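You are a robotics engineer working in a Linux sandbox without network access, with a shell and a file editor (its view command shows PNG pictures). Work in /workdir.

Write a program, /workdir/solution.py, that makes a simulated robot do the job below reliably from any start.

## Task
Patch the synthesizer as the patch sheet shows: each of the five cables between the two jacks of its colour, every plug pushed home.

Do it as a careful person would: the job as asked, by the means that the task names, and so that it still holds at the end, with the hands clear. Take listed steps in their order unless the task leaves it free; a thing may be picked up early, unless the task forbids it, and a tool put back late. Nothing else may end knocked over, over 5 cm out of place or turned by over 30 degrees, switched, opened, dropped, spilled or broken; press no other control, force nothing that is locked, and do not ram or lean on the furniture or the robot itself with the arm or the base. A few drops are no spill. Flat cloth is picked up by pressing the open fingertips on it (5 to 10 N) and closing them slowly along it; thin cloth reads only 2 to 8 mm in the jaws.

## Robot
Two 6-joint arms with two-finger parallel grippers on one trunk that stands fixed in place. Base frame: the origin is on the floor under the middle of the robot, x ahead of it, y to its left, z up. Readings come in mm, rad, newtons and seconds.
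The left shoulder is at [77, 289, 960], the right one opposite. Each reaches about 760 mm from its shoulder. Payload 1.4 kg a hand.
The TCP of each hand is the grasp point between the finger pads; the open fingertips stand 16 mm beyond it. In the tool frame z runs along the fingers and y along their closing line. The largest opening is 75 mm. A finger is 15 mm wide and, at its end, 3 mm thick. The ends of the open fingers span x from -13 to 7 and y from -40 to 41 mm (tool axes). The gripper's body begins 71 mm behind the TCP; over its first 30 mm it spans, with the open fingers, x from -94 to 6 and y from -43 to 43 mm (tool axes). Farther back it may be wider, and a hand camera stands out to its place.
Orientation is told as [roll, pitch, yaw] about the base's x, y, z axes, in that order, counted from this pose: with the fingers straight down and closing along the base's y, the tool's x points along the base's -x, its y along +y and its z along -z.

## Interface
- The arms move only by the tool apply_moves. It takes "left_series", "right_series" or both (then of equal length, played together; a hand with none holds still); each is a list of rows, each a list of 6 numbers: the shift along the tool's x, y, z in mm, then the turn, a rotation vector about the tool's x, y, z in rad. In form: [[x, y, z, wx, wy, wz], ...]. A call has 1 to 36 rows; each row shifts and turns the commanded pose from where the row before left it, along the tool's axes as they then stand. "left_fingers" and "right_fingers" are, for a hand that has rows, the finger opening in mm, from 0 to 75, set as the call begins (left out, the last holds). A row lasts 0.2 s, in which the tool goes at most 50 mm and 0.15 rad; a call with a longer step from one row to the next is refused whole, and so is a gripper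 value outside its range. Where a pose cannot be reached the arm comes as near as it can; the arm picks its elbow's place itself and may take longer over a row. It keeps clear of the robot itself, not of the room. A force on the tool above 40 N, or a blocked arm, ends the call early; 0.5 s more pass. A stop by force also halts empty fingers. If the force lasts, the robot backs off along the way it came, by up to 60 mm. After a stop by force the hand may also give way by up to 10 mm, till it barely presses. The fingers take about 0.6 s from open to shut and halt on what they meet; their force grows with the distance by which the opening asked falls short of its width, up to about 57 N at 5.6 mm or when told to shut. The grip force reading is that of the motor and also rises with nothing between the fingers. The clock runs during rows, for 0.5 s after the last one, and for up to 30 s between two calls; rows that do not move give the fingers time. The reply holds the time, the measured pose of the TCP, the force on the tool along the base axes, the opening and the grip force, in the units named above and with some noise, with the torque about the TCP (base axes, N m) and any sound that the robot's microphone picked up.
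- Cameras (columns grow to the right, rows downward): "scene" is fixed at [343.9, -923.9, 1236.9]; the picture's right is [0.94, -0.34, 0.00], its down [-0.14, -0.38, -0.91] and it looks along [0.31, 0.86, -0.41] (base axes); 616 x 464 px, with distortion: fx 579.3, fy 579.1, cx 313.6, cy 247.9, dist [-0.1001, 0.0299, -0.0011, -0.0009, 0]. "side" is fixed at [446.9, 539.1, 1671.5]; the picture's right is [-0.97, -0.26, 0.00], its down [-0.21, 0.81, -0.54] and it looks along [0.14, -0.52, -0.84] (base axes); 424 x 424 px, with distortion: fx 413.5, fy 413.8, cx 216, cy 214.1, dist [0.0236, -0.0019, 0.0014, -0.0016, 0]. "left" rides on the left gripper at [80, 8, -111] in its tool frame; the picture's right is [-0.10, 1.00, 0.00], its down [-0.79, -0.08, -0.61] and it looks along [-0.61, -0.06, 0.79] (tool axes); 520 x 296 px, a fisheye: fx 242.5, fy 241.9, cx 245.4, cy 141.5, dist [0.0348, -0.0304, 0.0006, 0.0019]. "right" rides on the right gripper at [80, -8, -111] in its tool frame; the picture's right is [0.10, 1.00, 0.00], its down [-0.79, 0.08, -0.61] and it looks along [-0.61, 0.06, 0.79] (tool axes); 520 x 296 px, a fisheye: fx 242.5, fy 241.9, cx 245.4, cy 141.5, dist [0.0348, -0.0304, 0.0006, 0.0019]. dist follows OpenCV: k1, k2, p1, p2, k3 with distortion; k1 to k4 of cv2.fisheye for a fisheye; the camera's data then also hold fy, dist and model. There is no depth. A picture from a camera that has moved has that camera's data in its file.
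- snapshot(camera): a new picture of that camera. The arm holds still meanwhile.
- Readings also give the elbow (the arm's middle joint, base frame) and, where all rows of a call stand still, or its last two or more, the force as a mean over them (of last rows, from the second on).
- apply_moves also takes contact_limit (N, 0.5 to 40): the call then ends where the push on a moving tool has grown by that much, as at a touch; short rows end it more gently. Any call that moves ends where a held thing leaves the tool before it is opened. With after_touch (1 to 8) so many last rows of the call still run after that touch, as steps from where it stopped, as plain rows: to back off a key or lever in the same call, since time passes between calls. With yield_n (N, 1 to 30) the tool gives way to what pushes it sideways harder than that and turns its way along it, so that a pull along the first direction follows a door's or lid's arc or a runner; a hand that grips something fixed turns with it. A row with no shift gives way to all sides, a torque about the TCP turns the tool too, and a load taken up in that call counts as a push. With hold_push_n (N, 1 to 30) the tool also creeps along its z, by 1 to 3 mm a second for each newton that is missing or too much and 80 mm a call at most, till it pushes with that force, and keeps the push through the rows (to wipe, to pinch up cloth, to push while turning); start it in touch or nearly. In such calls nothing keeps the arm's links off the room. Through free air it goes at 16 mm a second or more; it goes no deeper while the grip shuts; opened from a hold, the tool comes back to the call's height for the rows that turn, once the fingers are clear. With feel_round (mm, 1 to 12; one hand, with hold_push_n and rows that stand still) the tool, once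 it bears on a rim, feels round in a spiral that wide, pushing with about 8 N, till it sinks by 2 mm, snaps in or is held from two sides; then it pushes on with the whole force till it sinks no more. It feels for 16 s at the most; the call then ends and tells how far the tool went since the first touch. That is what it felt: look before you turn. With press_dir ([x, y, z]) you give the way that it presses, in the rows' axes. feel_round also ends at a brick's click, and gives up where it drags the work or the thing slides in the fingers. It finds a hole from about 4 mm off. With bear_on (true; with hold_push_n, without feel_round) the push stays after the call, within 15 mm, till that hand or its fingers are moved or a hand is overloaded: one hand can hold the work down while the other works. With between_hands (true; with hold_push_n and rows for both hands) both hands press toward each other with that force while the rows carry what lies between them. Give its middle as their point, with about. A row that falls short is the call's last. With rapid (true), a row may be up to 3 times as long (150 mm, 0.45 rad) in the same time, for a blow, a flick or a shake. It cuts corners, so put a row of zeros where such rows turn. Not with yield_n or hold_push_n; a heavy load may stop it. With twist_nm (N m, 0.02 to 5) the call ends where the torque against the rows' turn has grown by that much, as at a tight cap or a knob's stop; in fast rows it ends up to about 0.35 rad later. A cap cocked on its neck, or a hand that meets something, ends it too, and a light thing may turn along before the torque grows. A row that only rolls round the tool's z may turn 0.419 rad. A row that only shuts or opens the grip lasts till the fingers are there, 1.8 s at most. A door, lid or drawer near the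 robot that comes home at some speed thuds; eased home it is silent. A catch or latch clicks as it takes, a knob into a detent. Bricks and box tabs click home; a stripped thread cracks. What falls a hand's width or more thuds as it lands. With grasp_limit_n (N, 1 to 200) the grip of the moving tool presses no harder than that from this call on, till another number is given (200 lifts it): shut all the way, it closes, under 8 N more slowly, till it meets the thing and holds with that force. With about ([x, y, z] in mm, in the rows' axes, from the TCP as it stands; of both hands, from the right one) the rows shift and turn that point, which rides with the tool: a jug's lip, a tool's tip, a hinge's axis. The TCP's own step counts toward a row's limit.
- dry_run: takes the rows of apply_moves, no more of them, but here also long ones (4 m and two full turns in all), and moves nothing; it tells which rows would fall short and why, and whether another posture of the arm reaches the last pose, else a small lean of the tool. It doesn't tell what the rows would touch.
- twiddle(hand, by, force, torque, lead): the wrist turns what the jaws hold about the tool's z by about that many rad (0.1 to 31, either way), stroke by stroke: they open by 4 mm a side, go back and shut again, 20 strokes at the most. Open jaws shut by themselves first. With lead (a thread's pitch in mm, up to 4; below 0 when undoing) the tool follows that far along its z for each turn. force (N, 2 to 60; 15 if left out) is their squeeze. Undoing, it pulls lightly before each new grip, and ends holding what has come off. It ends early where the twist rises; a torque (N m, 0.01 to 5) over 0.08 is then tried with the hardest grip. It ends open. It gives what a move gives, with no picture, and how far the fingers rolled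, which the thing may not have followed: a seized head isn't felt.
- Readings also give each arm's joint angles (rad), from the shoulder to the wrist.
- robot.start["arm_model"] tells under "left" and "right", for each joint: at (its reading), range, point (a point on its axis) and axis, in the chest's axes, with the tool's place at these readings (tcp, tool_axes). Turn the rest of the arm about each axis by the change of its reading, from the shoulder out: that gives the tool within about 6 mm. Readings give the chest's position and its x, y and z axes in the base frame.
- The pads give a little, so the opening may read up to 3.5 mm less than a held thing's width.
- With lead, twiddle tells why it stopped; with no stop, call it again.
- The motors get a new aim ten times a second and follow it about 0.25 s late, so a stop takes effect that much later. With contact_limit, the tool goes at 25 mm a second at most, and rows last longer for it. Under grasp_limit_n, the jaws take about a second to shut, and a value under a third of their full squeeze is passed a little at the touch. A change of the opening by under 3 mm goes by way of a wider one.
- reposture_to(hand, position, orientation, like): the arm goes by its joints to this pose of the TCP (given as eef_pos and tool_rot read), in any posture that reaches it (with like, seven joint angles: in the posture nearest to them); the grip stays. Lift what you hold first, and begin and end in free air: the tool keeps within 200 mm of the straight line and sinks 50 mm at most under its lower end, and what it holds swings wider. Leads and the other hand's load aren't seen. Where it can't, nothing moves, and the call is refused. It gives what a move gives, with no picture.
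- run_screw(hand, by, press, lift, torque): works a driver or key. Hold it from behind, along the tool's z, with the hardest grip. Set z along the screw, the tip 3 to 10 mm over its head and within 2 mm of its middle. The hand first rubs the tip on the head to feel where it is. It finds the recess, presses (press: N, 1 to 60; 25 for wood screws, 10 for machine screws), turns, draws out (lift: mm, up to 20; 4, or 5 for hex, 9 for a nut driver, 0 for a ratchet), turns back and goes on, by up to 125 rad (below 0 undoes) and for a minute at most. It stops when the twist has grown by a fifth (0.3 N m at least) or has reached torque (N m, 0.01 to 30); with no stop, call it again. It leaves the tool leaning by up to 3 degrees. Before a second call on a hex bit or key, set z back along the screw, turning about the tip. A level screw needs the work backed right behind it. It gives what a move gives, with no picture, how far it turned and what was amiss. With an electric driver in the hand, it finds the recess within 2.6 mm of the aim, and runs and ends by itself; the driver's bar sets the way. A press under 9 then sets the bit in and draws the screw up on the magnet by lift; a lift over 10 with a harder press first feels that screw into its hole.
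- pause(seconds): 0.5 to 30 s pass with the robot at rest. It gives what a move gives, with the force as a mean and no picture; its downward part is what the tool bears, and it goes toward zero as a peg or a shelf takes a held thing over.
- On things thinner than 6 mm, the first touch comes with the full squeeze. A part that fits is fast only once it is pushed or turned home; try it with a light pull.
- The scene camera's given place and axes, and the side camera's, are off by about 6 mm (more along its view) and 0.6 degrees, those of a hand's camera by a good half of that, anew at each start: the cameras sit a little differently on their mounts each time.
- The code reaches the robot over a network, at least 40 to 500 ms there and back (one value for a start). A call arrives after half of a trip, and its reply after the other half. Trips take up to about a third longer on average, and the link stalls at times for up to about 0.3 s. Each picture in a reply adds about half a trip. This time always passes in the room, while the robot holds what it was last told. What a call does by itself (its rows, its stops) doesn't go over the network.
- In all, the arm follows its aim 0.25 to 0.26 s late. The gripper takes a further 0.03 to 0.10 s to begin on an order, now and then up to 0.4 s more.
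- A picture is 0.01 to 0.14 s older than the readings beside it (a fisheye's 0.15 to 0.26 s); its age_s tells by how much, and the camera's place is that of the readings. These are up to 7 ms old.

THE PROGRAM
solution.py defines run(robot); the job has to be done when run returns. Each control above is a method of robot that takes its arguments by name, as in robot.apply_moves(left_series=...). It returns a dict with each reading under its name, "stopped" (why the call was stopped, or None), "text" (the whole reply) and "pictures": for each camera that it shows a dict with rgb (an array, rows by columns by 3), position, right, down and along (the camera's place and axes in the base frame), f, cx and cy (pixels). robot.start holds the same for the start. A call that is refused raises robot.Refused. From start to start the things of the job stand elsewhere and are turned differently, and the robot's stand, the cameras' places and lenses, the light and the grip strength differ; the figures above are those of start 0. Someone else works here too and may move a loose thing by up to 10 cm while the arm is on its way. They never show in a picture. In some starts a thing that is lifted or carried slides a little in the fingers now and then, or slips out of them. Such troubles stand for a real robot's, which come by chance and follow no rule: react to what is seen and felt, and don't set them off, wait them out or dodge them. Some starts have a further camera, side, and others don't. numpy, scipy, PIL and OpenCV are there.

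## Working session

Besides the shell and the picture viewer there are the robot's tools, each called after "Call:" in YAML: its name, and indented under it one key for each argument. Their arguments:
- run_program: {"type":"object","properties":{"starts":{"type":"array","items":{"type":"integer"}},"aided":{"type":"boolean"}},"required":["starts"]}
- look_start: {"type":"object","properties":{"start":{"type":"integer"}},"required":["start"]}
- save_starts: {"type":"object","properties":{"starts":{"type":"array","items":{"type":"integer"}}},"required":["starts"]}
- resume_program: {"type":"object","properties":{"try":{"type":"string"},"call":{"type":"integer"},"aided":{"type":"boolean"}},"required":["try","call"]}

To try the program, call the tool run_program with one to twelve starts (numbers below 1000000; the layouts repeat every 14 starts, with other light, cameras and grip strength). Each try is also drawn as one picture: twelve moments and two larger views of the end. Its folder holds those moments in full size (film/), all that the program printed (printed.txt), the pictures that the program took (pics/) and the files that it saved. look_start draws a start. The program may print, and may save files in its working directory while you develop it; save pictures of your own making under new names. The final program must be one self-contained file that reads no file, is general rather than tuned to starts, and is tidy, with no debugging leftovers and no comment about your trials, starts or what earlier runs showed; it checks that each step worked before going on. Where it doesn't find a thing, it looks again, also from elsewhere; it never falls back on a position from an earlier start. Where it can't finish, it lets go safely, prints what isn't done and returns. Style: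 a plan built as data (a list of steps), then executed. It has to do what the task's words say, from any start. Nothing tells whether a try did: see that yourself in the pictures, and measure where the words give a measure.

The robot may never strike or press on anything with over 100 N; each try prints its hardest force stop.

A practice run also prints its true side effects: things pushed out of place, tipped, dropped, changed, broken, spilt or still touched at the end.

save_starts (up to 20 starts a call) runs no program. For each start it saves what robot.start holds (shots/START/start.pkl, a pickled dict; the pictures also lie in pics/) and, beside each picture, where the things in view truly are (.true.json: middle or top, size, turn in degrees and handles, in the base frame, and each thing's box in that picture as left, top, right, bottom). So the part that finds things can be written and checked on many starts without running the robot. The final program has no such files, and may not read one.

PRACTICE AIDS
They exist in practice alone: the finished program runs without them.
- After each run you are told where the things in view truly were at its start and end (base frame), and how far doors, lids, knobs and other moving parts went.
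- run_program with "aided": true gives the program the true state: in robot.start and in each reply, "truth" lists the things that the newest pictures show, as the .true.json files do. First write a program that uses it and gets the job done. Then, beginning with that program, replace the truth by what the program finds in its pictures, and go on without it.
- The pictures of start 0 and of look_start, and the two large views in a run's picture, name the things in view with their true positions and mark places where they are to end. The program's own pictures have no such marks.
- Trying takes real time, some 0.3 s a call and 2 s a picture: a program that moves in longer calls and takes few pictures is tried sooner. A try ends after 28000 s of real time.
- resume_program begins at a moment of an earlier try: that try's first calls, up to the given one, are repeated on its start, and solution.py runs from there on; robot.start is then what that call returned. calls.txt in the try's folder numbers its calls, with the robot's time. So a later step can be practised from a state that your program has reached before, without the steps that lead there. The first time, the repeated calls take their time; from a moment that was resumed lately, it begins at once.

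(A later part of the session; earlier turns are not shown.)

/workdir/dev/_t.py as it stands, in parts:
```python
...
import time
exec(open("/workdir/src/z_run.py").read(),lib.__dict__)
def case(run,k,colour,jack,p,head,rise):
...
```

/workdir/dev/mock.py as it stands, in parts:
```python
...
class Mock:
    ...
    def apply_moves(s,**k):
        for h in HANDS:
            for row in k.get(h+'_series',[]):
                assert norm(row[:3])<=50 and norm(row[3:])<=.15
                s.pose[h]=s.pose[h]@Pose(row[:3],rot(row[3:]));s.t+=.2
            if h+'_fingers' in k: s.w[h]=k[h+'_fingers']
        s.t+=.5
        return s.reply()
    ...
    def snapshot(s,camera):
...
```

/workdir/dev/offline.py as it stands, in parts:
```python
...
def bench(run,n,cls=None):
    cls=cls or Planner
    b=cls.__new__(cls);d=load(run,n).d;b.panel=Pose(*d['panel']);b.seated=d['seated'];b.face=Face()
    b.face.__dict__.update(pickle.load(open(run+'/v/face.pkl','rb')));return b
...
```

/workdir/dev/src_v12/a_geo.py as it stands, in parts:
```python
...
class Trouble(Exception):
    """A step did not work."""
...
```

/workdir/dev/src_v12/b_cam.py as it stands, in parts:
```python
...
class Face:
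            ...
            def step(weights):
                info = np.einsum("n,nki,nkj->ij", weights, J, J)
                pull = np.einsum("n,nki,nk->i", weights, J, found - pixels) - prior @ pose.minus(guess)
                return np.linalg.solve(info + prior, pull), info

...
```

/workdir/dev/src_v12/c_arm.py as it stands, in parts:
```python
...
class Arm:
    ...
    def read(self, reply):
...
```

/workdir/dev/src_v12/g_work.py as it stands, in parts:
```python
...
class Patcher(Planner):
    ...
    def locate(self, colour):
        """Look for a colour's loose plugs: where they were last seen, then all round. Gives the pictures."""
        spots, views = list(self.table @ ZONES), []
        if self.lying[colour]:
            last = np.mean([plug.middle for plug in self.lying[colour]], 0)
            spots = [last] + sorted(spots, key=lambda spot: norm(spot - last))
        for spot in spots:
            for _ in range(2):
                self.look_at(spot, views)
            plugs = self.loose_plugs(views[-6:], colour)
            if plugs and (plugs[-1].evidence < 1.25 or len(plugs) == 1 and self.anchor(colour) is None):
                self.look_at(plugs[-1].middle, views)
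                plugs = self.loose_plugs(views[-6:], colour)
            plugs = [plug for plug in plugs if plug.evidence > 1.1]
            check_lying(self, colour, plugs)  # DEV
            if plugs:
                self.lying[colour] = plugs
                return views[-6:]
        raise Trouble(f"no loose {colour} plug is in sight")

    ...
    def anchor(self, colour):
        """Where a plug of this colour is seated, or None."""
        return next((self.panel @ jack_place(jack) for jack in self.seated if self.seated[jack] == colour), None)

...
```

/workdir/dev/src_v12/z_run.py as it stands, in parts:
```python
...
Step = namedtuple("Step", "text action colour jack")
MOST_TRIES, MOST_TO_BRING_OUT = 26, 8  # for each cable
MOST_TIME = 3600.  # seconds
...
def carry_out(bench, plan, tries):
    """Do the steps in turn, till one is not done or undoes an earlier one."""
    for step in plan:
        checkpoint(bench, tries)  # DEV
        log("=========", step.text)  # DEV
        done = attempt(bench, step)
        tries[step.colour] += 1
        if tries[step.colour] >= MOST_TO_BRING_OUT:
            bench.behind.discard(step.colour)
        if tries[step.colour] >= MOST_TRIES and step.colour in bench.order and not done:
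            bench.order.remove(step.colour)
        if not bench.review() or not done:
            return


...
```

View /workdir/dev/m.png

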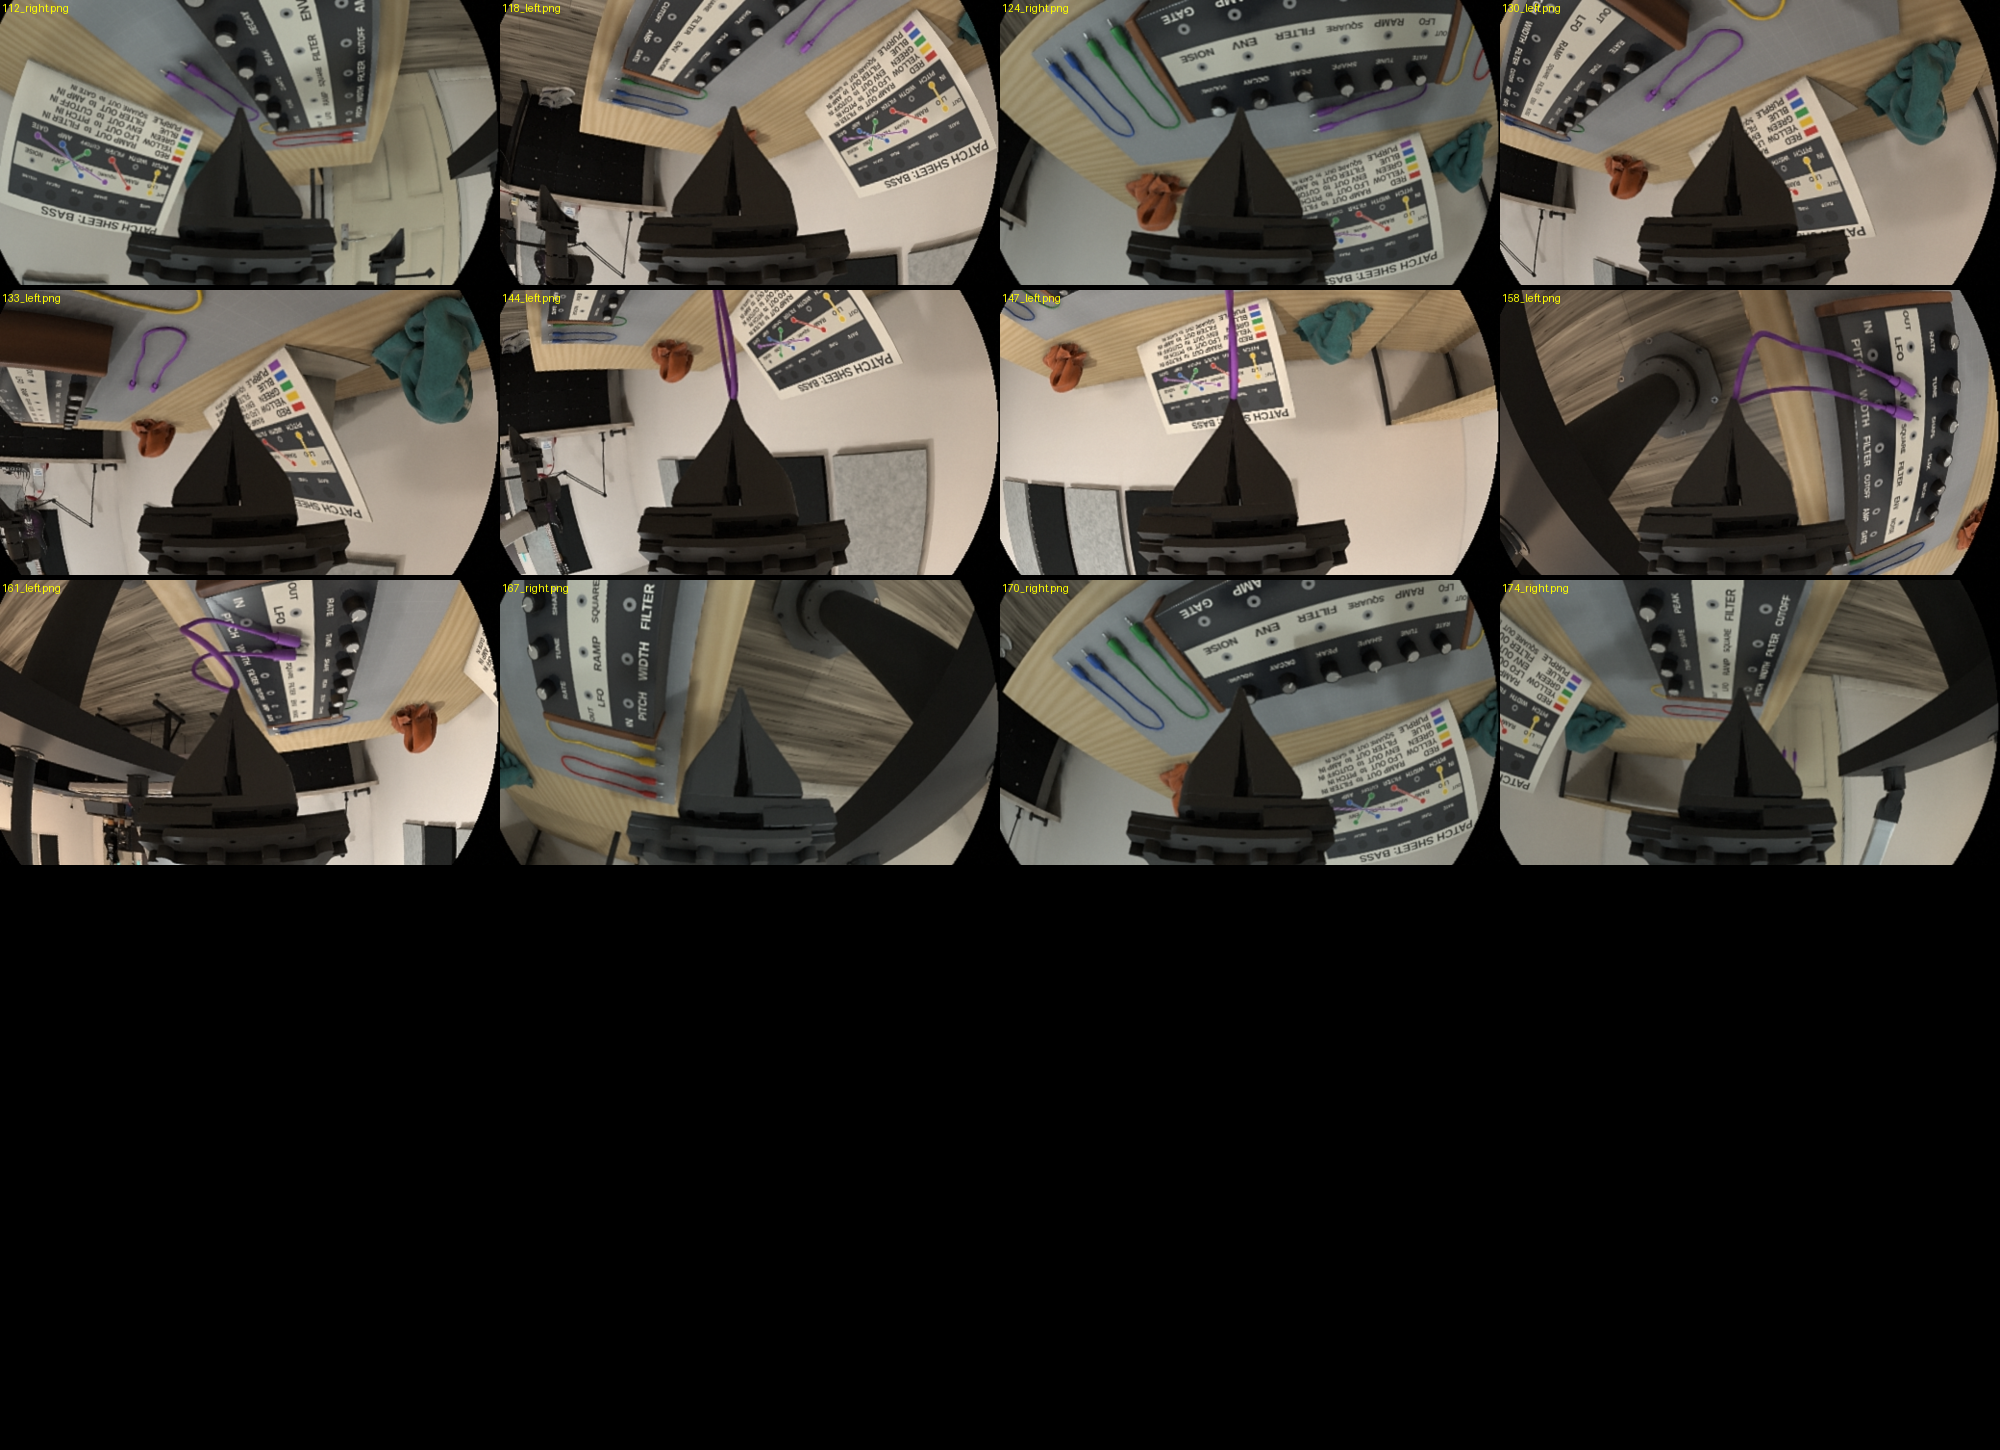

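```bash
cd /workdir; sed -n 126,146p src/f_plan.py; sed -n 50,64p src/g_work.py; grep -n "def shut_fingers" -A22 src/d_world.py; grep -n "def raised" -A12 src/d_world.py; grep -n "def look\b\|def look(" -A30 src/*.py | head -60; grep -n "WIDE\b.*=\|HANGING_LEG.*=" src/*.py | head; sed -n 145,160p runs/030_start5015/calls.txt; cat runs/030_start5015/pics/147_left.json | tr -d ' \n' | cut -c1-400; python - <<'E'
import glob,os
from PIL import Image, ImageDraw
fs=sorted(glob.glob('runs/030_start5010/pics/*.png'),key=lambda f:int(os.path.basename(f).split('_')[0]))
fs=[f for f in fs if int(os.path.basename(f).split('_')[0])>1440][:16]
W,H=500,290
im=Image.new('RGB',(W*4,H*4))
for i,f in enumerate(fs):
    p=Image.open(f).convert('RGB'); p.thumbnail((W,H)); d=ImageDraw.Draw(p); d.text((2,2),f.split('/')[-1],fill=(255,255,0)); im.paste(p,(i%4*W,i//4*H))
im.save('dev/m.png')
E
```

```text
class Touch:
    """A pose of a hand with its fingertips on the ground, or height above it."""

    def __init__(self, bench, arm, tool, opening, cost=0., height=0., away=UP):
        self.bench, self.arm, self.tool, self.opening = bench, arm, tool, opening
        self.cost, self.height, self.away = cost, height, away

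    def hover(self, height=40.):
        """A pose to come from and to go back to, pitched as little as the wrist allows; or None."""
        outward = heading(azimuth(self.tool.p - SHOULDER[self.arm.hand]))
        for pitch, way in itertools.product(rad([0, 6, 12, 18]), (-self.tool.R[:, 2], self.away, UP)):
            pose = Pose(self.tool.p + height * way, rot(pitch * np.cross(outward, UP)) @ self.tool.R)
            if (way[2] > .3 and self.bench.can_take(self.arm, pose, self.opening)
                    and min(self.bench.clearance(self.arm, pose, self.opening)) > 3):
                return pose
        return None


class Grasp(Touch):
    """A way for an arm to take a plug where it lies; the closing jaws turn the plug by skew.
    # -- finding

    def look_at(self, spot, views):
        """Add a picture of a spot on the table to these views, from a new direction."""
        earlier = [view for view in views
                   if self.in_sight(view, spot[None])[0] and norm(view.pose.p - spot) < FARTHEST_LOOK]

        def worth(eyes, jacks):
            steepness = np.minimum(unit(eyes - spot)[:, 2] / .7, 1) ** 2
            distance = np.maximum(norm(eyes - spot), 230)
            return differs(eyes, spot, earlier) * steepness * (1 + np.minimum(jacks, 6) / 8) / distance

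        view = self.view_from_best(self.arms.values(), spot, worth)
        if view:
            views.append(view)
426:    def shut_fingers(self, arm):
427-        """Shut the empty fingers, which then hide less. If they meet a cable, they open again and draw back."""
428-        if arm.opening > 12:
429-            arm.play([], fingers=0, rest=3)
430-            if arm.opening > .35:
431-                log("FINGERS MET", arm.opening)  # DEV
432-                arm.grip(NARROW)
433-                arm.line(self.raised(arm, arm.aim @ Pose([0, 0, -30]), 25, NARROW), step=12, rest=2)
434-
435-    def view_from_best(self, arms, spot, worth):
436-        """Take one of these arms to the best place to look at the spot from, and look."""
437-        options = heapq.merge(*[zip(self.viewpoints(arm, spot, worth), itertools.repeat(arm)) for arm in arms],
438-                              key=lambda option: -option[0][0])
439-        tries = 0
440-        for (_, pose), arm in options:
441-            if self.holder and not self.sees_past_holder(arm, pose @ arm.camera, spot):
442-                continue
443-            try:
444-                if not self.holder:
445-                    self.park(self.other(arm))
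446-                if self.off_other_arm(arm, arm.joints(pose), 10) > 35:
447-                    if arm.pose.p[2] > self.panel.p[2] + LOOP_HEIGHT + 5:
448-                        self.shut_fingers(arm)
262:    def raised(self, arm, pose, height, opening):
263-        """A pose so much higher, pitched up or drawn in as far as the arm needs it."""
264-        outward = heading(azimuth(pose.p - SHOULDER[arm.hand]))
265-        for pitch, back in itertools.product((0, .15, .3, .5, .8), (0, 30, -30, 60, 100)):
266-            tried = Pose(pose.p + height * UP - back * outward, rot(pitch * np.cross(outward, UP)) @ pose.R)
267-            if self.can_take(arm, tried, opening):
268-                return tried
269-        return pose
270-
271-    def route(self, arm, target, opening, load=None):
272-        """Poses that lead to the target clear of everything: straight, by the joints, over the top or in front."""
273-        start = arm.aim
274-
src/d_world.py:152:    def look(self, arm):
src/d_world.py-153-        """A hand's picture, posed by the panel if that is in view. It shows also if the synthesizer has been moved."""
src/d_world.py-154-        view = self.picture(arm.hand)
src/d_world.py-155-        guess, found = self.panel.inv() @ view.pose, None
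src/d_world.py-156-        expected = in_open_view(view, view.project(self.panel @ JACK_PLACES), 10).sum() > 5
src/d_world.py-157-        self.blind += expected and self.calibrated
src/d_world.py-158-        if self.blind > MOST_BLIND:
src/d_world.py-159-            raise Lost("the synthesizer is no longer in sight")
src/d_world.py-160-
src/d_world.py-161-        def drift():
src/d_world.py-162-            """How far the picture puts the panel from where it is thought to be: along the table, and otherwise."""
src/d_world.py-163-            d = (view.pose @ found[0].inv()).minus(self.panel)
src/d_world.py-164-            return max(norm(d[:2]), 150 * abs(d[5])), max(abs(d[2]), 150 * norm(d[3:5]))
src/d_world.py-165-
src/d_world.py-166-        if self.calibrated:
src/d_world.py-167-            found = self.face.register(view, guess, (3, .02))
src/d_world.py-168-        if found is None or max(drift()) > 5:
src/d_world.py-169-            found = None
src/d_world.py-170-            if expected:
src/d_world.py-171-                margin, turn, scales = (120, 30, [1]) if self.calibrated else (60, 12, (.9, 1, 1.1))
src/d_world.py-172-                _, guess = self.face.search(view, guess, margin, rad(range(-turn, turn + 1, 3)), scales)
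src/d_world.py-173-                found = self.face.register(view, guess, (15, .1), (16, 10, 6, 3, 3))
src/d_world.py-174-            if found and self.calibrated and max(drift()) > 5:
src/d_world.py-175-                log("DRIFT", drift(), len(found[2]))  # DEV
src/d_world.py-176-                if len(found[2]) < 12 or drift()[1] > 9:
src/d_world.py-177-                    return view
src/d_world.py-178-                if drift()[0] > 5:
src/d_world.py-179-                    self.suspect_move(arm, view.pose @ found[0].inv(), drift()[0] > 20 and len(found[2]) > 15)
src/d_world.py-180-        log("look", arm.hand, found and (len(found[2]), (view.pose @ found[0].inv()).minus(self.panel) * [1, 1, 1, 57.3, 57.3, 57.3]))  # DEV
src/d_world.py-181-        if found:
src/d_world.py-182-            seen, info, points = found
src/d_world.py:10:AJAR, NARROW, WIDE = 17., 20., 28.  # openings of the fingers
src/f_plan.py:10:HANGING_LEG = 225.  # how far the pins hang below the middle of their cable
src/g_work.py:360:        arm.line(self.raised(arm, arm.aim, 60, WIDE), step=15)
145 301.2 s snapshot
146 302.4 s dry_run
147 306.6 s apply_moves
148 306.9 s snapshot
149 309.2 s dry_run
150 313.1 s apply_moves
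151 313.4 s dry_run
152 317.3 s apply_moves
153 317.6 s snapshot
154 318.7 s dry_run
155 321.0 s apply_moves
156 321.3 s snapshot
157 323.1 s dry_run
158 327.4 s apply_moves
159 327.8 s snapshot
160 328.7 s dry_run
{"position":[364.9,138.4,1090.3],"right":[0.1121,0.9889,0.0984],"down":[0.1896,-0.1185,0.9747],"along":[0.9754,-0.0906,-0.2007],"f":242.5,"cx":245.4,"cy":141.5,"fy":241.9,"dist":[0.0348,-0.0304,0.0006,0.0019],"model":"fisheye","age_s":0.229}
```

View /workdir/dev/m.png

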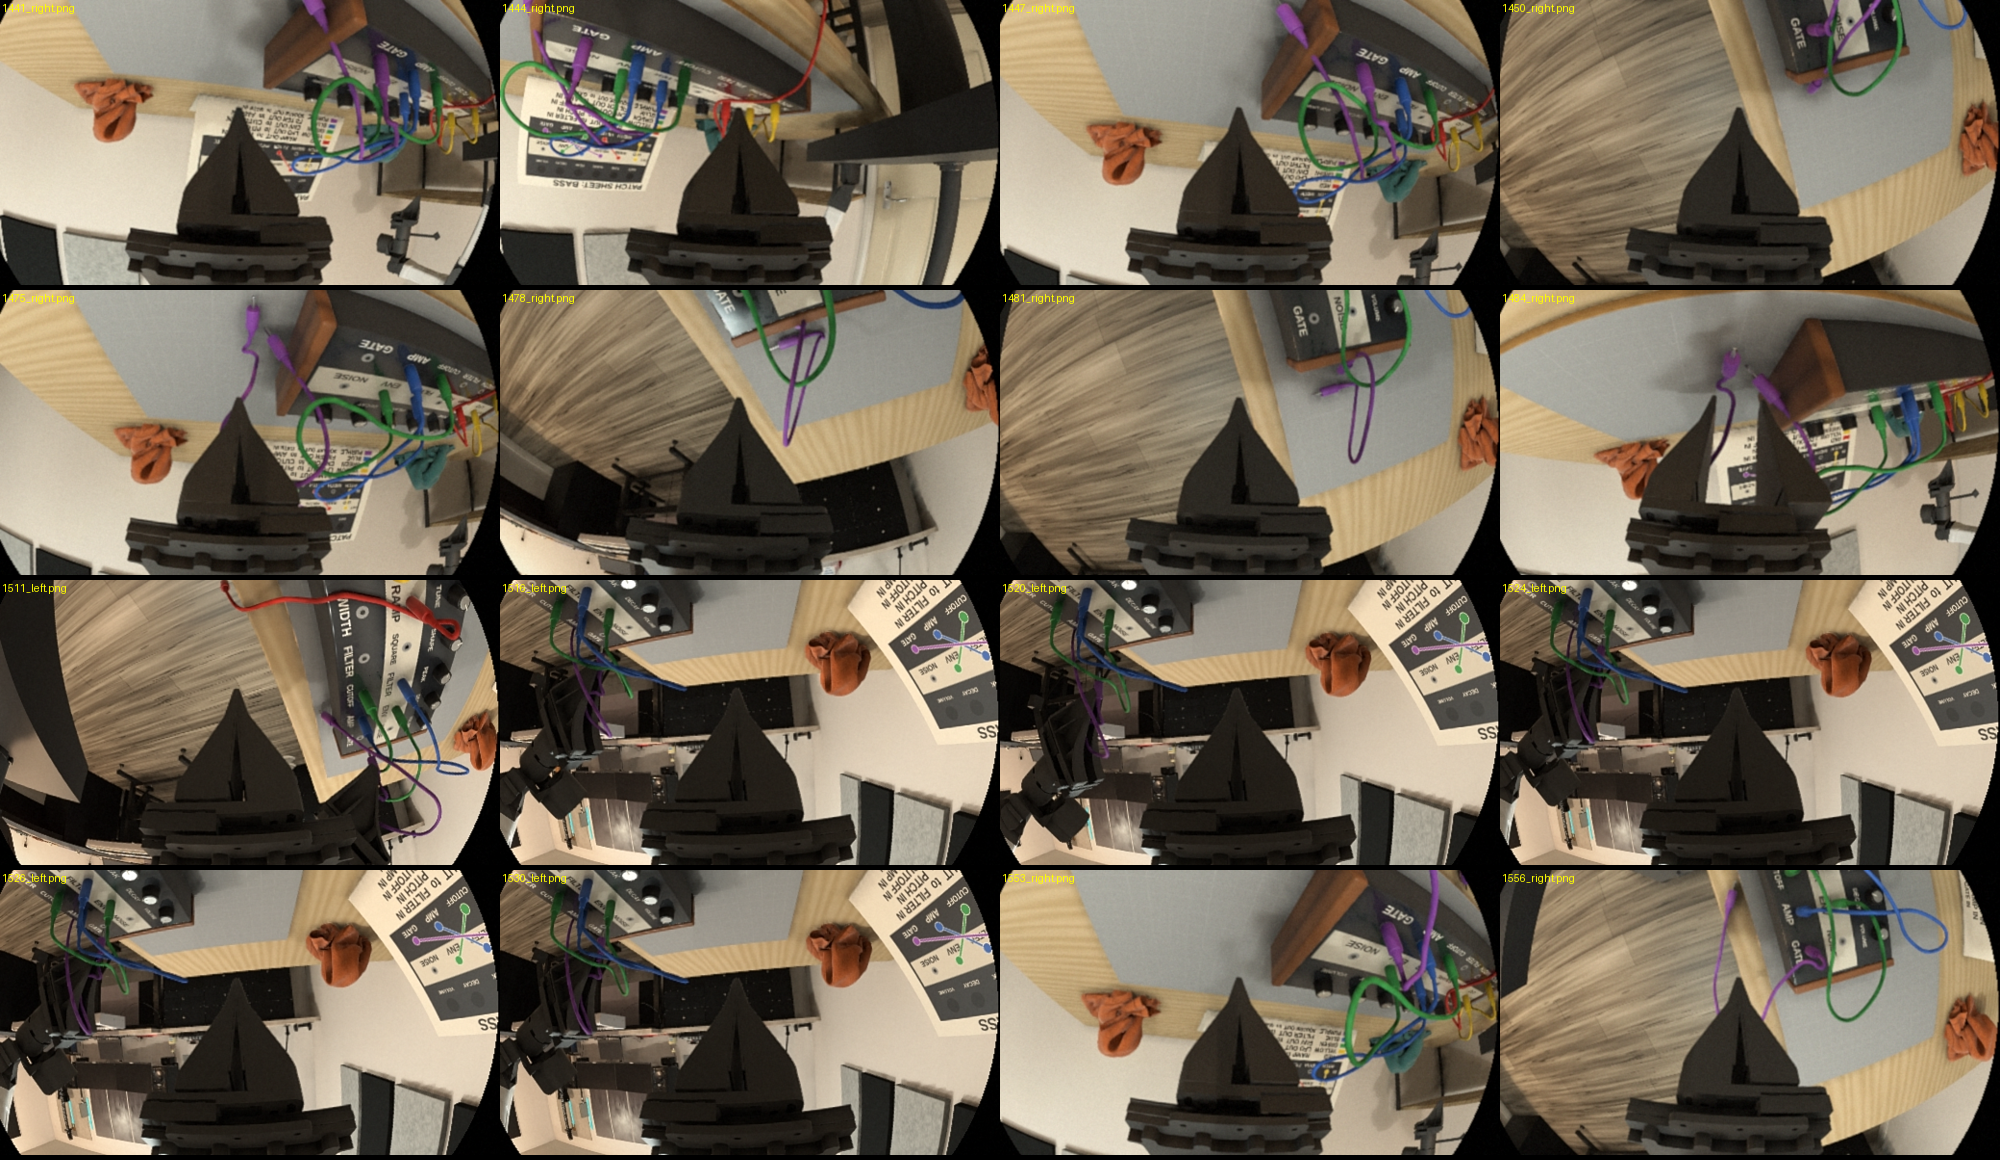

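```bash
cd /workdir; cp solution.py dev/solution_v12_final.py; ls -ld --time-style=full-iso runs/02[5-9]* runs/030* | awk '{print substr($7,1,8), $9}' | tail -62 | tr '\n' ';'; cat > solution.py <<'E'
import numpy as np
def run(robot):
    def show(tag, r):
        print(tag, r["left_eef_pos"], r["left_tool_rot"], r["left_gripper_width"])
    show("start", robot.start)
    robot.snapshot(camera="left")
    robot.snapshot(camera="scene")
    r = robot.apply_moves(left_series=[[0, 0, -10, 0, 0, 0]] * 5)
    show("back", r)
    robot.snapshot(camera="left")
E
```

```text
07:11:52 runs/025_start43;07:45:38 runs/026_start1008;08:00:14 runs/026_start1009;07:14:46 runs/026_start1011;08:02:18 runs/026_start1012;08:09:27 runs/026_start1014;08:51:07 runs/026_start1016;08:17:49 runs/026_start1017;07:45:40 runs/026_start1019;08:13:32 runs/026_start1020;07:42:15 runs/026_start1021;08:18:01 runs/026_start1030;08:21:47 runs/026_start1034;09:42:14 runs/027_start2003;09:52:25 runs/027_start2004;10:02:17 runs/027_start2005;10:12:47 runs/027_start2007;09:43:44 runs/027_start2008;10:17:48 runs/027_start2009;10:01:16 runs/027_start2010;10:12:48 runs/027_start2012;09:55:09 runs/027_start2014;09:51:02 runs/027_start2015;10:09:57 runs/027_start2024;09:54:00 runs/027_start2028;11:26:17 runs/028_start3010;11:24:20 runs/028_start3012;11:32:39 runs/028_start3013;11:25:53 runs/028_start3014;11:31:11 runs/028_start3015;11:23:17 runs/028_start3017;11:43:09 runs/028_start3018;11:28:48 runs/028_start3019;11:24:43 runs/028_start3020;11:28:32 runs/028_start3021;11:43:51 runs/028_start3022;11:22:29 runs/028_start3023;12:32:26 runs/029_start4006;12:51:34 runs/029_start4007;12:37:34 runs/029_start4008;12:33:41 runs/029_start4009;12:29:55 runs/029_start4010;12:42:25 runs/029_start4011;12:12:43 runs/029_start4012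;12:27:54 runs/029_start4013;12:40:14 runs/029_start4014;12:29:58 runs/029_start4015;13:05:30 runs/029_start4016;12:42:46 runs/029_start4017;13:56:10 runs/030_start5004;13:56:07 runs/030_start5005;14:18:16 runs/030_start5006;13:59:22 runs/030_start5007;14:07:31 runs/030_start5008;13:56:38 runs/030_start5009;15:01:11 runs/030_start5010;13:59:18 runs/030_start5011;14:00:01 runs/030_start5012;13:55:03 runs/030_start5013;13:52:30 runs/030_start5014;15:08:23 runs/030_start5015;
```

Call:
resume_program:
  try: "030_start5015"
  call: 124

```text
start 5015: the program ran to its end; ended at 253 s after 4 calls; force stops 0; side effects: patch purple is still touched; picture: runs/031_start5015/film.png
truly, at the start (base frame, mm): red patch cable middle [578.0, 291.0, 746.0]; red patch plug middle [469.0, 314.0, 750.0], turned -90.0 degrees; red patch plug middle [469.0, 270.0, 750.0], turned -90.0 degrees; yellow patch cable middle [578.0, 196.0, 746.0]; yellow patch plug middle [469.0, 219.0, 750.0], turned -90.0 degrees; yellow patch plug middle [469.0, 175.0, 750.0], turned -90.0 degrees; green patch cable middle [575.0, -283.0, 746.0]; green patch plug middle [466.0, -261.0, 750.0], turned -90.0 degrees; green patch plug middle [466.0, -305.0, 750.0], turned -90.0 degrees; blue patch cable middle [574.0, -379.0, 746.0]; blue patch plug middle [466.0, -356.0, 750.0], turned -90.0 degrees; blue patch plug middle [466.0, -400.0, 750.0], turned -90.0 degrees; purple patch cable middle [708.0, -16.0, 746.0]; purple patch plug middle [685.0, -125.0, 750.0], turned 0.0 degrees; purple patch plug middle [729.0, -125.0, 750.0], turned 0.0 degrees; desk synthesizer middle [522.0, -44.0, 777.0], turned -90.0 degrees
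truly, at the end (base frame, mm): red patch cable middle [578.0, 291.0, 746.0]; red patch plug middle [469.0, 314.0, 750.0], turned -90.0 degrees; red patch plug middle [469.0, 270.0, 750.0], turned -90.0 degrees; yellow patch cable middle [578.0, 196.0, 746.0]; yellow patch plug middle [469.0, 219.0, 750.0], turned -90.0 degrees; yellow patch plug middle [469.0, 175.0, 750.0], turned -90.0 degrees; green patch cable middle [575.0, -283.0, 746.0]; green patch plug middle [466.0, -261.0, 750.0], turned -90.0 degrees; green patch plug middle [466.0, -305.0, 750.0], turned -90.0 degrees; blue patch cable middle [574.0, -379.0, 746.0]; blue patch plug middle [466.0, -356.0, 750.0], turned -90.0 degrees; blue patch plug middle [466.0, -400.0, 750.0], turned -90.0 degrees; purple patch cable middle [453.0, -74.0, 891.0]; purple patch plug middle [473.0, 9.0, 811.0], turned -7.0 degrees; purple patch plug middle [510.0, -52.0, 810.0], turned -25.0 degrees; desk synthesizer middle [522.0, -44.0, 777.0], turned -90.0 degrees
start [469.6, -88.3, 928.5] [0.07, -0.714, -0.079] 27.9
back [437.7, -90.1, 965.5] [0.066, -0.716, -0.076] 27.9
```

```bash
cd /workdir; cp dev/solution_v12_final.py solution.py; d=$(ls -d runs/031* | tail -1); ls $d/pics; python - "$d" <<'E'
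import glob,os,sys
from PIL import Image, ImageDraw
fs=sorted(glob.glob(sys.argv[1]+'/pics/*.png'),key=lambda f:int(os.path.basename(f).split('_')[0]))[-4:]
W,H=620,470
im=Image.new('RGB',(W*2,H*2))
for i,f in enumerate(fs):
    p=Image.open(f).convert('RGB'); d=ImageDraw.Draw(p); d.text((2,2),f.split('/')[-1],fill=(255,255,0)); im.paste(p,(i%2*W,i//2*H))
im.save('dev/m.png')
E
```

```text
155_left.json
155_left.png
156_scene.json
156_scene.png
158_left.json
158_left.png
```

View /workdir/dev/m.png

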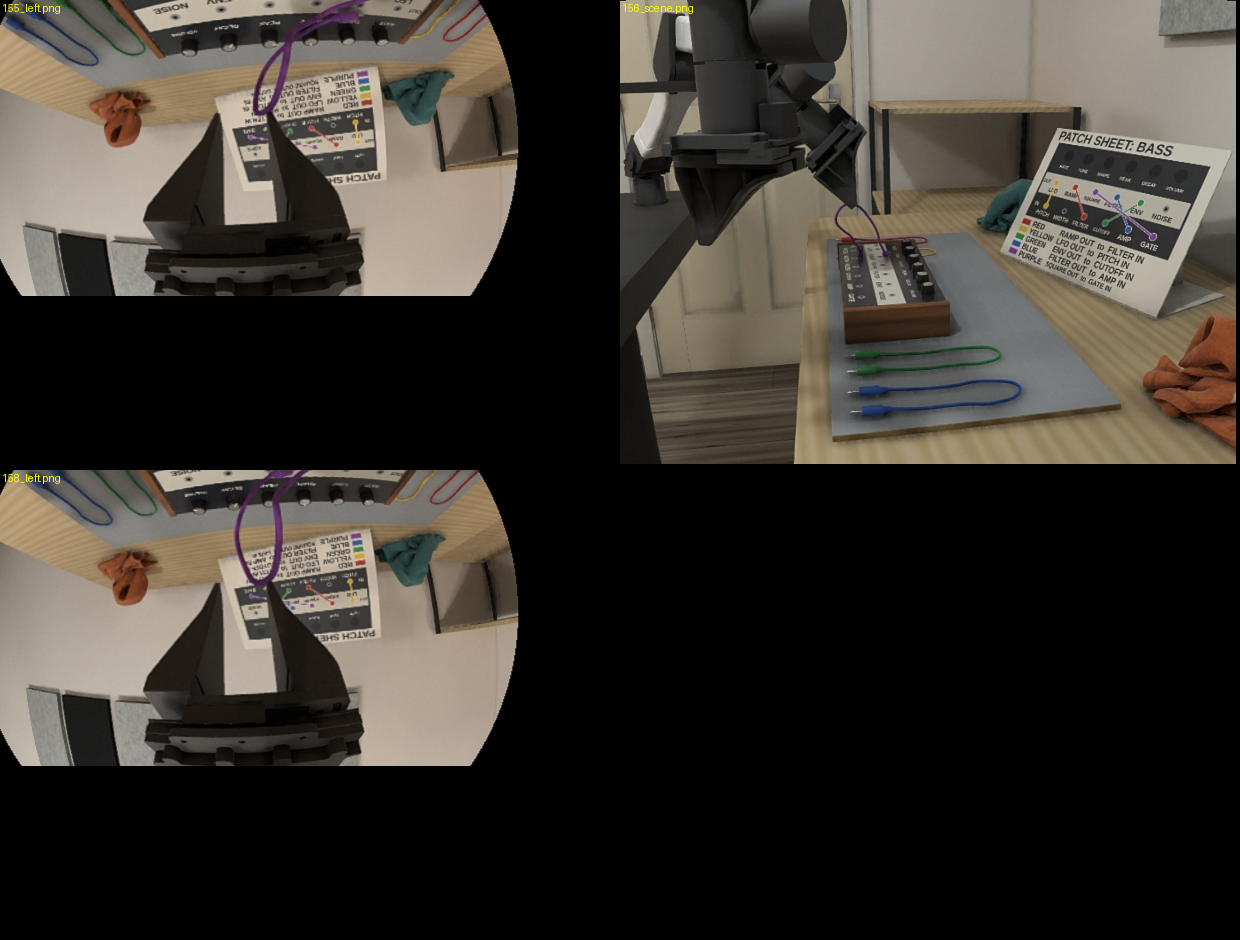

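```bash
cd /workdir; cat > solution.py <<'E'
def run(robot):
    still = [[0] * 6]
    robot.apply_moves(left_series=still * 4, left_fingers=0)
    robot.apply_moves(left_series=still * 4, left_fingers=50)
    robot.snapshot(camera="left")
    robot.apply_moves(left_series=[[0, 0, 0, 0, 0, .3], [0, 0, 0, 0, 0, -.3], [0, 0, 0, 0, 0, -.3], [0, 0, 0, 0, 0, .3]] * 2)
    robot.snapshot(camera="left")
    robot.apply_moves(left_series=[[0, 0, -45, 0, 0, 0], [0] * 6, [0, 0, 45, 0, 0, 0], [0] * 6] * 2)
    robot.snapshot(camera="left")
E
```

```text
(no output)
```

Call:
resume_program:
  try: "030_start5015"
  call: 124

```text
start 5015: the program ran to its end; ended at 260 s after 7 calls; force stops 0; side effects: patch purple is still touched; picture: runs/032_start5015/film.png
truly, at the start (base frame, mm): red patch cable middle [578.0, 291.0, 746.0]; red patch plug middle [469.0, 314.0, 750.0], turned -90.0 degrees; red patch plug middle [469.0, 270.0, 750.0], turned -90.0 degrees; yellow patch cable middle [578.0, 196.0, 746.0]; yellow patch plug middle [469.0, 219.0, 750.0], turned -90.0 degrees; yellow patch plug middle [469.0, 175.0, 750.0], turned -90.0 degrees; green patch cable middle [575.0, -283.0, 746.0]; green patch plug middle [466.0, -261.0, 750.0], turned -90.0 degrees; green patch plug middle [466.0, -305.0, 750.0], turned -90.0 degrees; blue patch cable middle [574.0, -379.0, 746.0]; blue patch plug middle [466.0, -356.0, 750.0], turned -90.0 degrees; blue patch plug middle [466.0, -400.0, 750.0], turned -90.0 degrees; purple patch cable middle [708.0, -16.0, 746.0]; purple patch plug middle [685.0, -125.0, 750.0], turned 0.0 degrees; purple patch plug middle [729.0, -125.0, 750.0], turned 0.0 degrees; desk synthesizer middle [522.0,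 -44.0, 777.0], turned -90.0 degrees
truly, at the end (base frame, mm): red patch cable middle [578.0, 291.0, 746.0]; red patch plug middle [469.0, 314.0, 750.0], turned -90.0 degrees; red patch plug middle [469.0, 270.0, 750.0], turned -90.0 degrees; yellow patch cable middle [578.0, 196.0, 746.0]; yellow patch plug middle [469.0, 219.0, 750.0], turned -90.0 degrees; yellow patch plug middle [469.0, 175.0, 750.0], turned -90.0 degrees; green patch cable middle [575.0, -283.0, 746.0]; green patch plug middle [466.0, -261.0, 750.0], turned -90.0 degrees; green patch plug middle [466.0, -305.0, 750.0], turned -90.0 degrees; blue patch cable middle [574.0, -379.0, 746.0]; blue patch plug middle [466.0, -356.0, 750.0], turned -90.0 degrees; blue patch plug middle [466.0, -400.0, 750.0], turned -90.0 degrees; purple patch cable middle [472.0, -67.0, 864.0]; purple patch plug middle [476.0, 26.0, 804.0], turned -3.0 degrees; purple patch plug middle [517.0, -23.0, 804.0], turned -17.0 degrees; desk synthesizer middle [522.0, -44.0, 777.0], turned -90.0 degrees
```

```bash
cd /workdir; cp dev/solution_v12_final.py solution.py; d=$(ls -d runs/032* | tail -1); python - "$d" <<'E'
import glob,os,sys
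from PIL import Image, ImageDraw
fs=sorted(glob.glob(sys.argv[1]+'/pics/*.png'),key=lambda f:int(os.path.basename(f).split('_')[0]))[-3:]
W,H=520,300
im=Image.new('RGB',(W*3,H))
for i,f in enumerate(fs):
    p=Image.open(f).convert('RGB'); d=ImageDraw.Draw(p); d.text((2,2),f.split('/')[-1],fill=(255,255,0)); im.paste(p,(i*W,0))
im.save('dev/m.png')
E
grep -n "def picture" -A12 src/d_world.py; grep -n "def grip" -A14 src/c_arm.py; grep -n "def play" -A8 src/c_arm.py; grep -n "def follow" -A10 src/c_arm.py; sed -n 34,50p src/g_work.py; sed -n 115,124p src/f_plan.py
```

```text
109:    def picture(self, name):
110-        """A new picture, a hand's posed by its arm."""
111-        view = View(name, self.ear.listen(self.robot.snapshot(camera=name))["pictures"][name])
112-        if name in HANDS:
113-            view.pose = self.arms[name].pose @ self.arms[name].camera
114-        for arm in self.arms.values():
115-            view.hide_hand(arm.pose, arm.opening, 6 if arm.hand == name else 4)
116-        dump(view, self)  # DEV
117-        if self.panel:
118-            self.balance(view)
119-        return view
120-
121-    def in_sight(self, view, points):
192:    def grip(self, opening, limit=FULL_GRIP):
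193-        self.play([], fingers=opening, rest=5 + 2 * (limit < FULL_GRIP), grasp_limit_n=limit)
194-
195-    def approach(self, target, way, tolerance, trim=0.):
196-        """Come to a pose, always along the same way, till it is met. Gives the shift that the command needs."""
197-        for _ in range(3):
198-            lead_in = between(self.aim, target.shifted(trim + 12 * way), 15)
199-            self.play(lead_in + [target.shifted(trim + d * way) for d in (8, 5, 2, 0)], rest=2)
200-            error = target.p - self.pose.p
201-            trim = trim + .8 * error
202-            if norm(error - way * (error @ way)) < tolerance:
203-                break
204-        return trim
205-
206-    def pressing(self, pose, point, force):
163:    def play(self, poses, fingers=None, rest=1, **options):
164-        """Go through these true poses, a row each, and stand still for some more."""
165-        if poses:
166-            self.make_way(self, poses)
167-        commands = self.commands(poses)
168-        rows = self.rows(commands) + [STILL] * rest
169-        options.update({} if fingers is None else {self.hand + "_fingers": float(fingers)})
170-        for first in range(0, len(rows), 36):
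171-            try:
185:    def follow(self, poses, step, **options):
186-        """Go through these poses in steps of at most this length."""
187-        self.play([pose for a, b in zip([self.aim] + poses, poses) for pose in between(a, b, step)], **options)
188-
189-    def line(self, target, step=35., **options):
190-        self.follow([target], step, **options)
191-
192-    def grip(self, opening, limit=FULL_GRIP):
193-        self.play([], fingers=opening, rest=5 + 2 * (limit < FULL_GRIP), grasp_limit_n=limit)
194-
195-    def approach(self, target, way, tolerance, trim=0.):
    def __init__(self, robot):
        super().__init__(robot)
        self.patch, self.order = {}, []  # the two jacks of each colour, and the order of the colours
        self.behind = set()  # the cables that are still to be brought out from behind the synthesizer
        self.lying = {colour: [] for colour in COLOURS}  # where loose plugs were last seen
        self.staged = {colour: [] for colour in COLOURS}  # where each cable's next plug has been laid so far
        self.failed = {colour: [] for colour in COLOURS}  # the grasps that have failed since each cable was last taken
        self.strewn = {}  # points along each cable that has not been touched yet
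        self.home, self.doubted = set(), Counter()  # the jacks whose plugs are home, and how often that was doubted
        self.suspects = set()  # the jacks whose plugs had been home, and may have come out
        self.checked = False  # whether all plugs have been looked at since the last was touched
        self.held, self.spread = None, None  # the held plug's pose in the tool frame, and how unsure that is
        self.setbacks, self.moves = Counter(), Counter()  # for each colour: failed steps, and times it was laid anew
        self.strained = False  # whether the last push took more force than a plug needs
        self.dragged = False  # whether the last thing done to a whole cable was to drag it

    # -- finding


def fingertips(opening):
    return np.concatenate([finger_corners(side, opening)[0] for side in (-1, 1)])


def tips_at(point, axes):
    """The tool's pose with these axes that has the lowest part of the shut fingertips at this point."""
    tips = fingertips(0) @ axes.T
    return Pose(point - tips[tips[:, 2] < tips[:, 2].min() + .5].mean(0), axes)
```

View /workdir/dev/m.png

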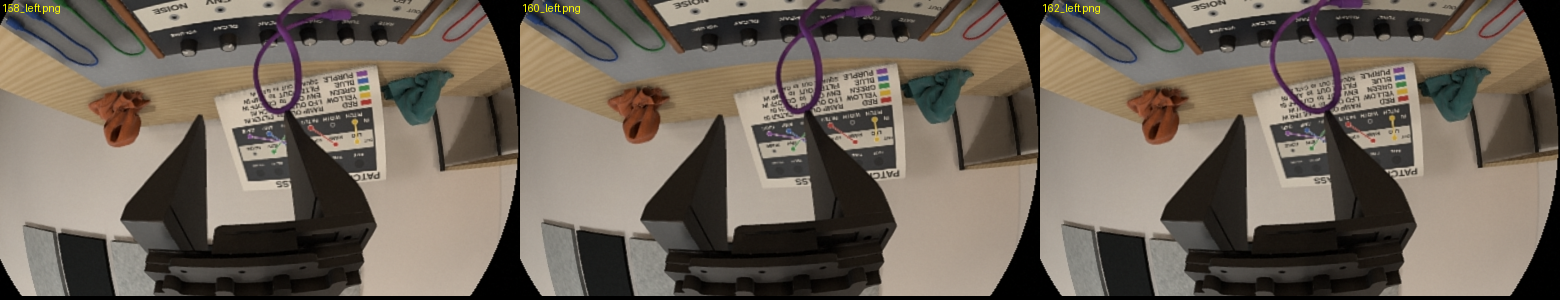

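```bash
cd /workdir && for f in runs/02[89]*/printed.txt runs/030*/printed.txt; do grep -c "no loose" $f; done | sort -n | uniq -c | tr '\n' ';'; python - <<'E'
def sub(p, a, b):
    s = open(p).read(); assert s.count(a) == 1, (p, a); open(p, 'w').write(s.replace(a, b))
sub('src/g_work.py', '''        raise Trouble(f"no loose {colour} plug is in sight")''',
'''        self.unseen[colour] += self.anchor(colour) is None
        raise Trouble(f"no loose {colour} plug is in sight")''')
sub('src/g_work.py', '''        self.strained = False  # whether the last push''',
'''        self.unseen = Counter()  # for each colour: the searches that found nothing of the cable
        self.strained = False  # whether the last push''')
sub('src/z_run.py', "MOST_TRIES, MOST_TO_BRING_OUT = 26, 8  # for each cable", "MOST_TRIES, MOST_TO_BRING_OUT, MOST_SEARCHES = 26, 8, 5  # for each cable")
sub('src/z_run.py', '''        if tries[step.colour] >= MOST_TRIES and step.colour in bench.order and not done:''',
'''        hopeless = tries[step.colour] >= MOST_TRIES or bench.unseen[step.colour] >= MOST_SEARCHES
        if hopeless and step.colour in bench.order and not done:''')
E
python dev/build.py final && diff dev/solution_v12_final.py solution.py; python -c "import solution; print('ok')"
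```

```text
     34 0;      1 14;      1 52;2138a2139
>         self.unseen = Counter()  # for each colour: the searches that found nothing of the cable
2212a2214
>         self.unseen[colour] += self.anchor(colour) is None
2983c2985
< MOST_TRIES, MOST_TO_BRING_OUT = 26, 8  # for each cable
---
> MOST_TRIES, MOST_TO_BRING_OUT, MOST_SEARCHES = 26, 8, 5  # for each cable
3067c3069,3070
<         if tries[step.colour] >= MOST_TRIES and step.colour in bench.order and not done:
---
>         hopeless = tries[step.colour] >= MOST_TRIES or bench.unseen[step.colour] >= MOST_SEARCHES
>         if hopeless and step.colour in bench.order and not done:
ok
```

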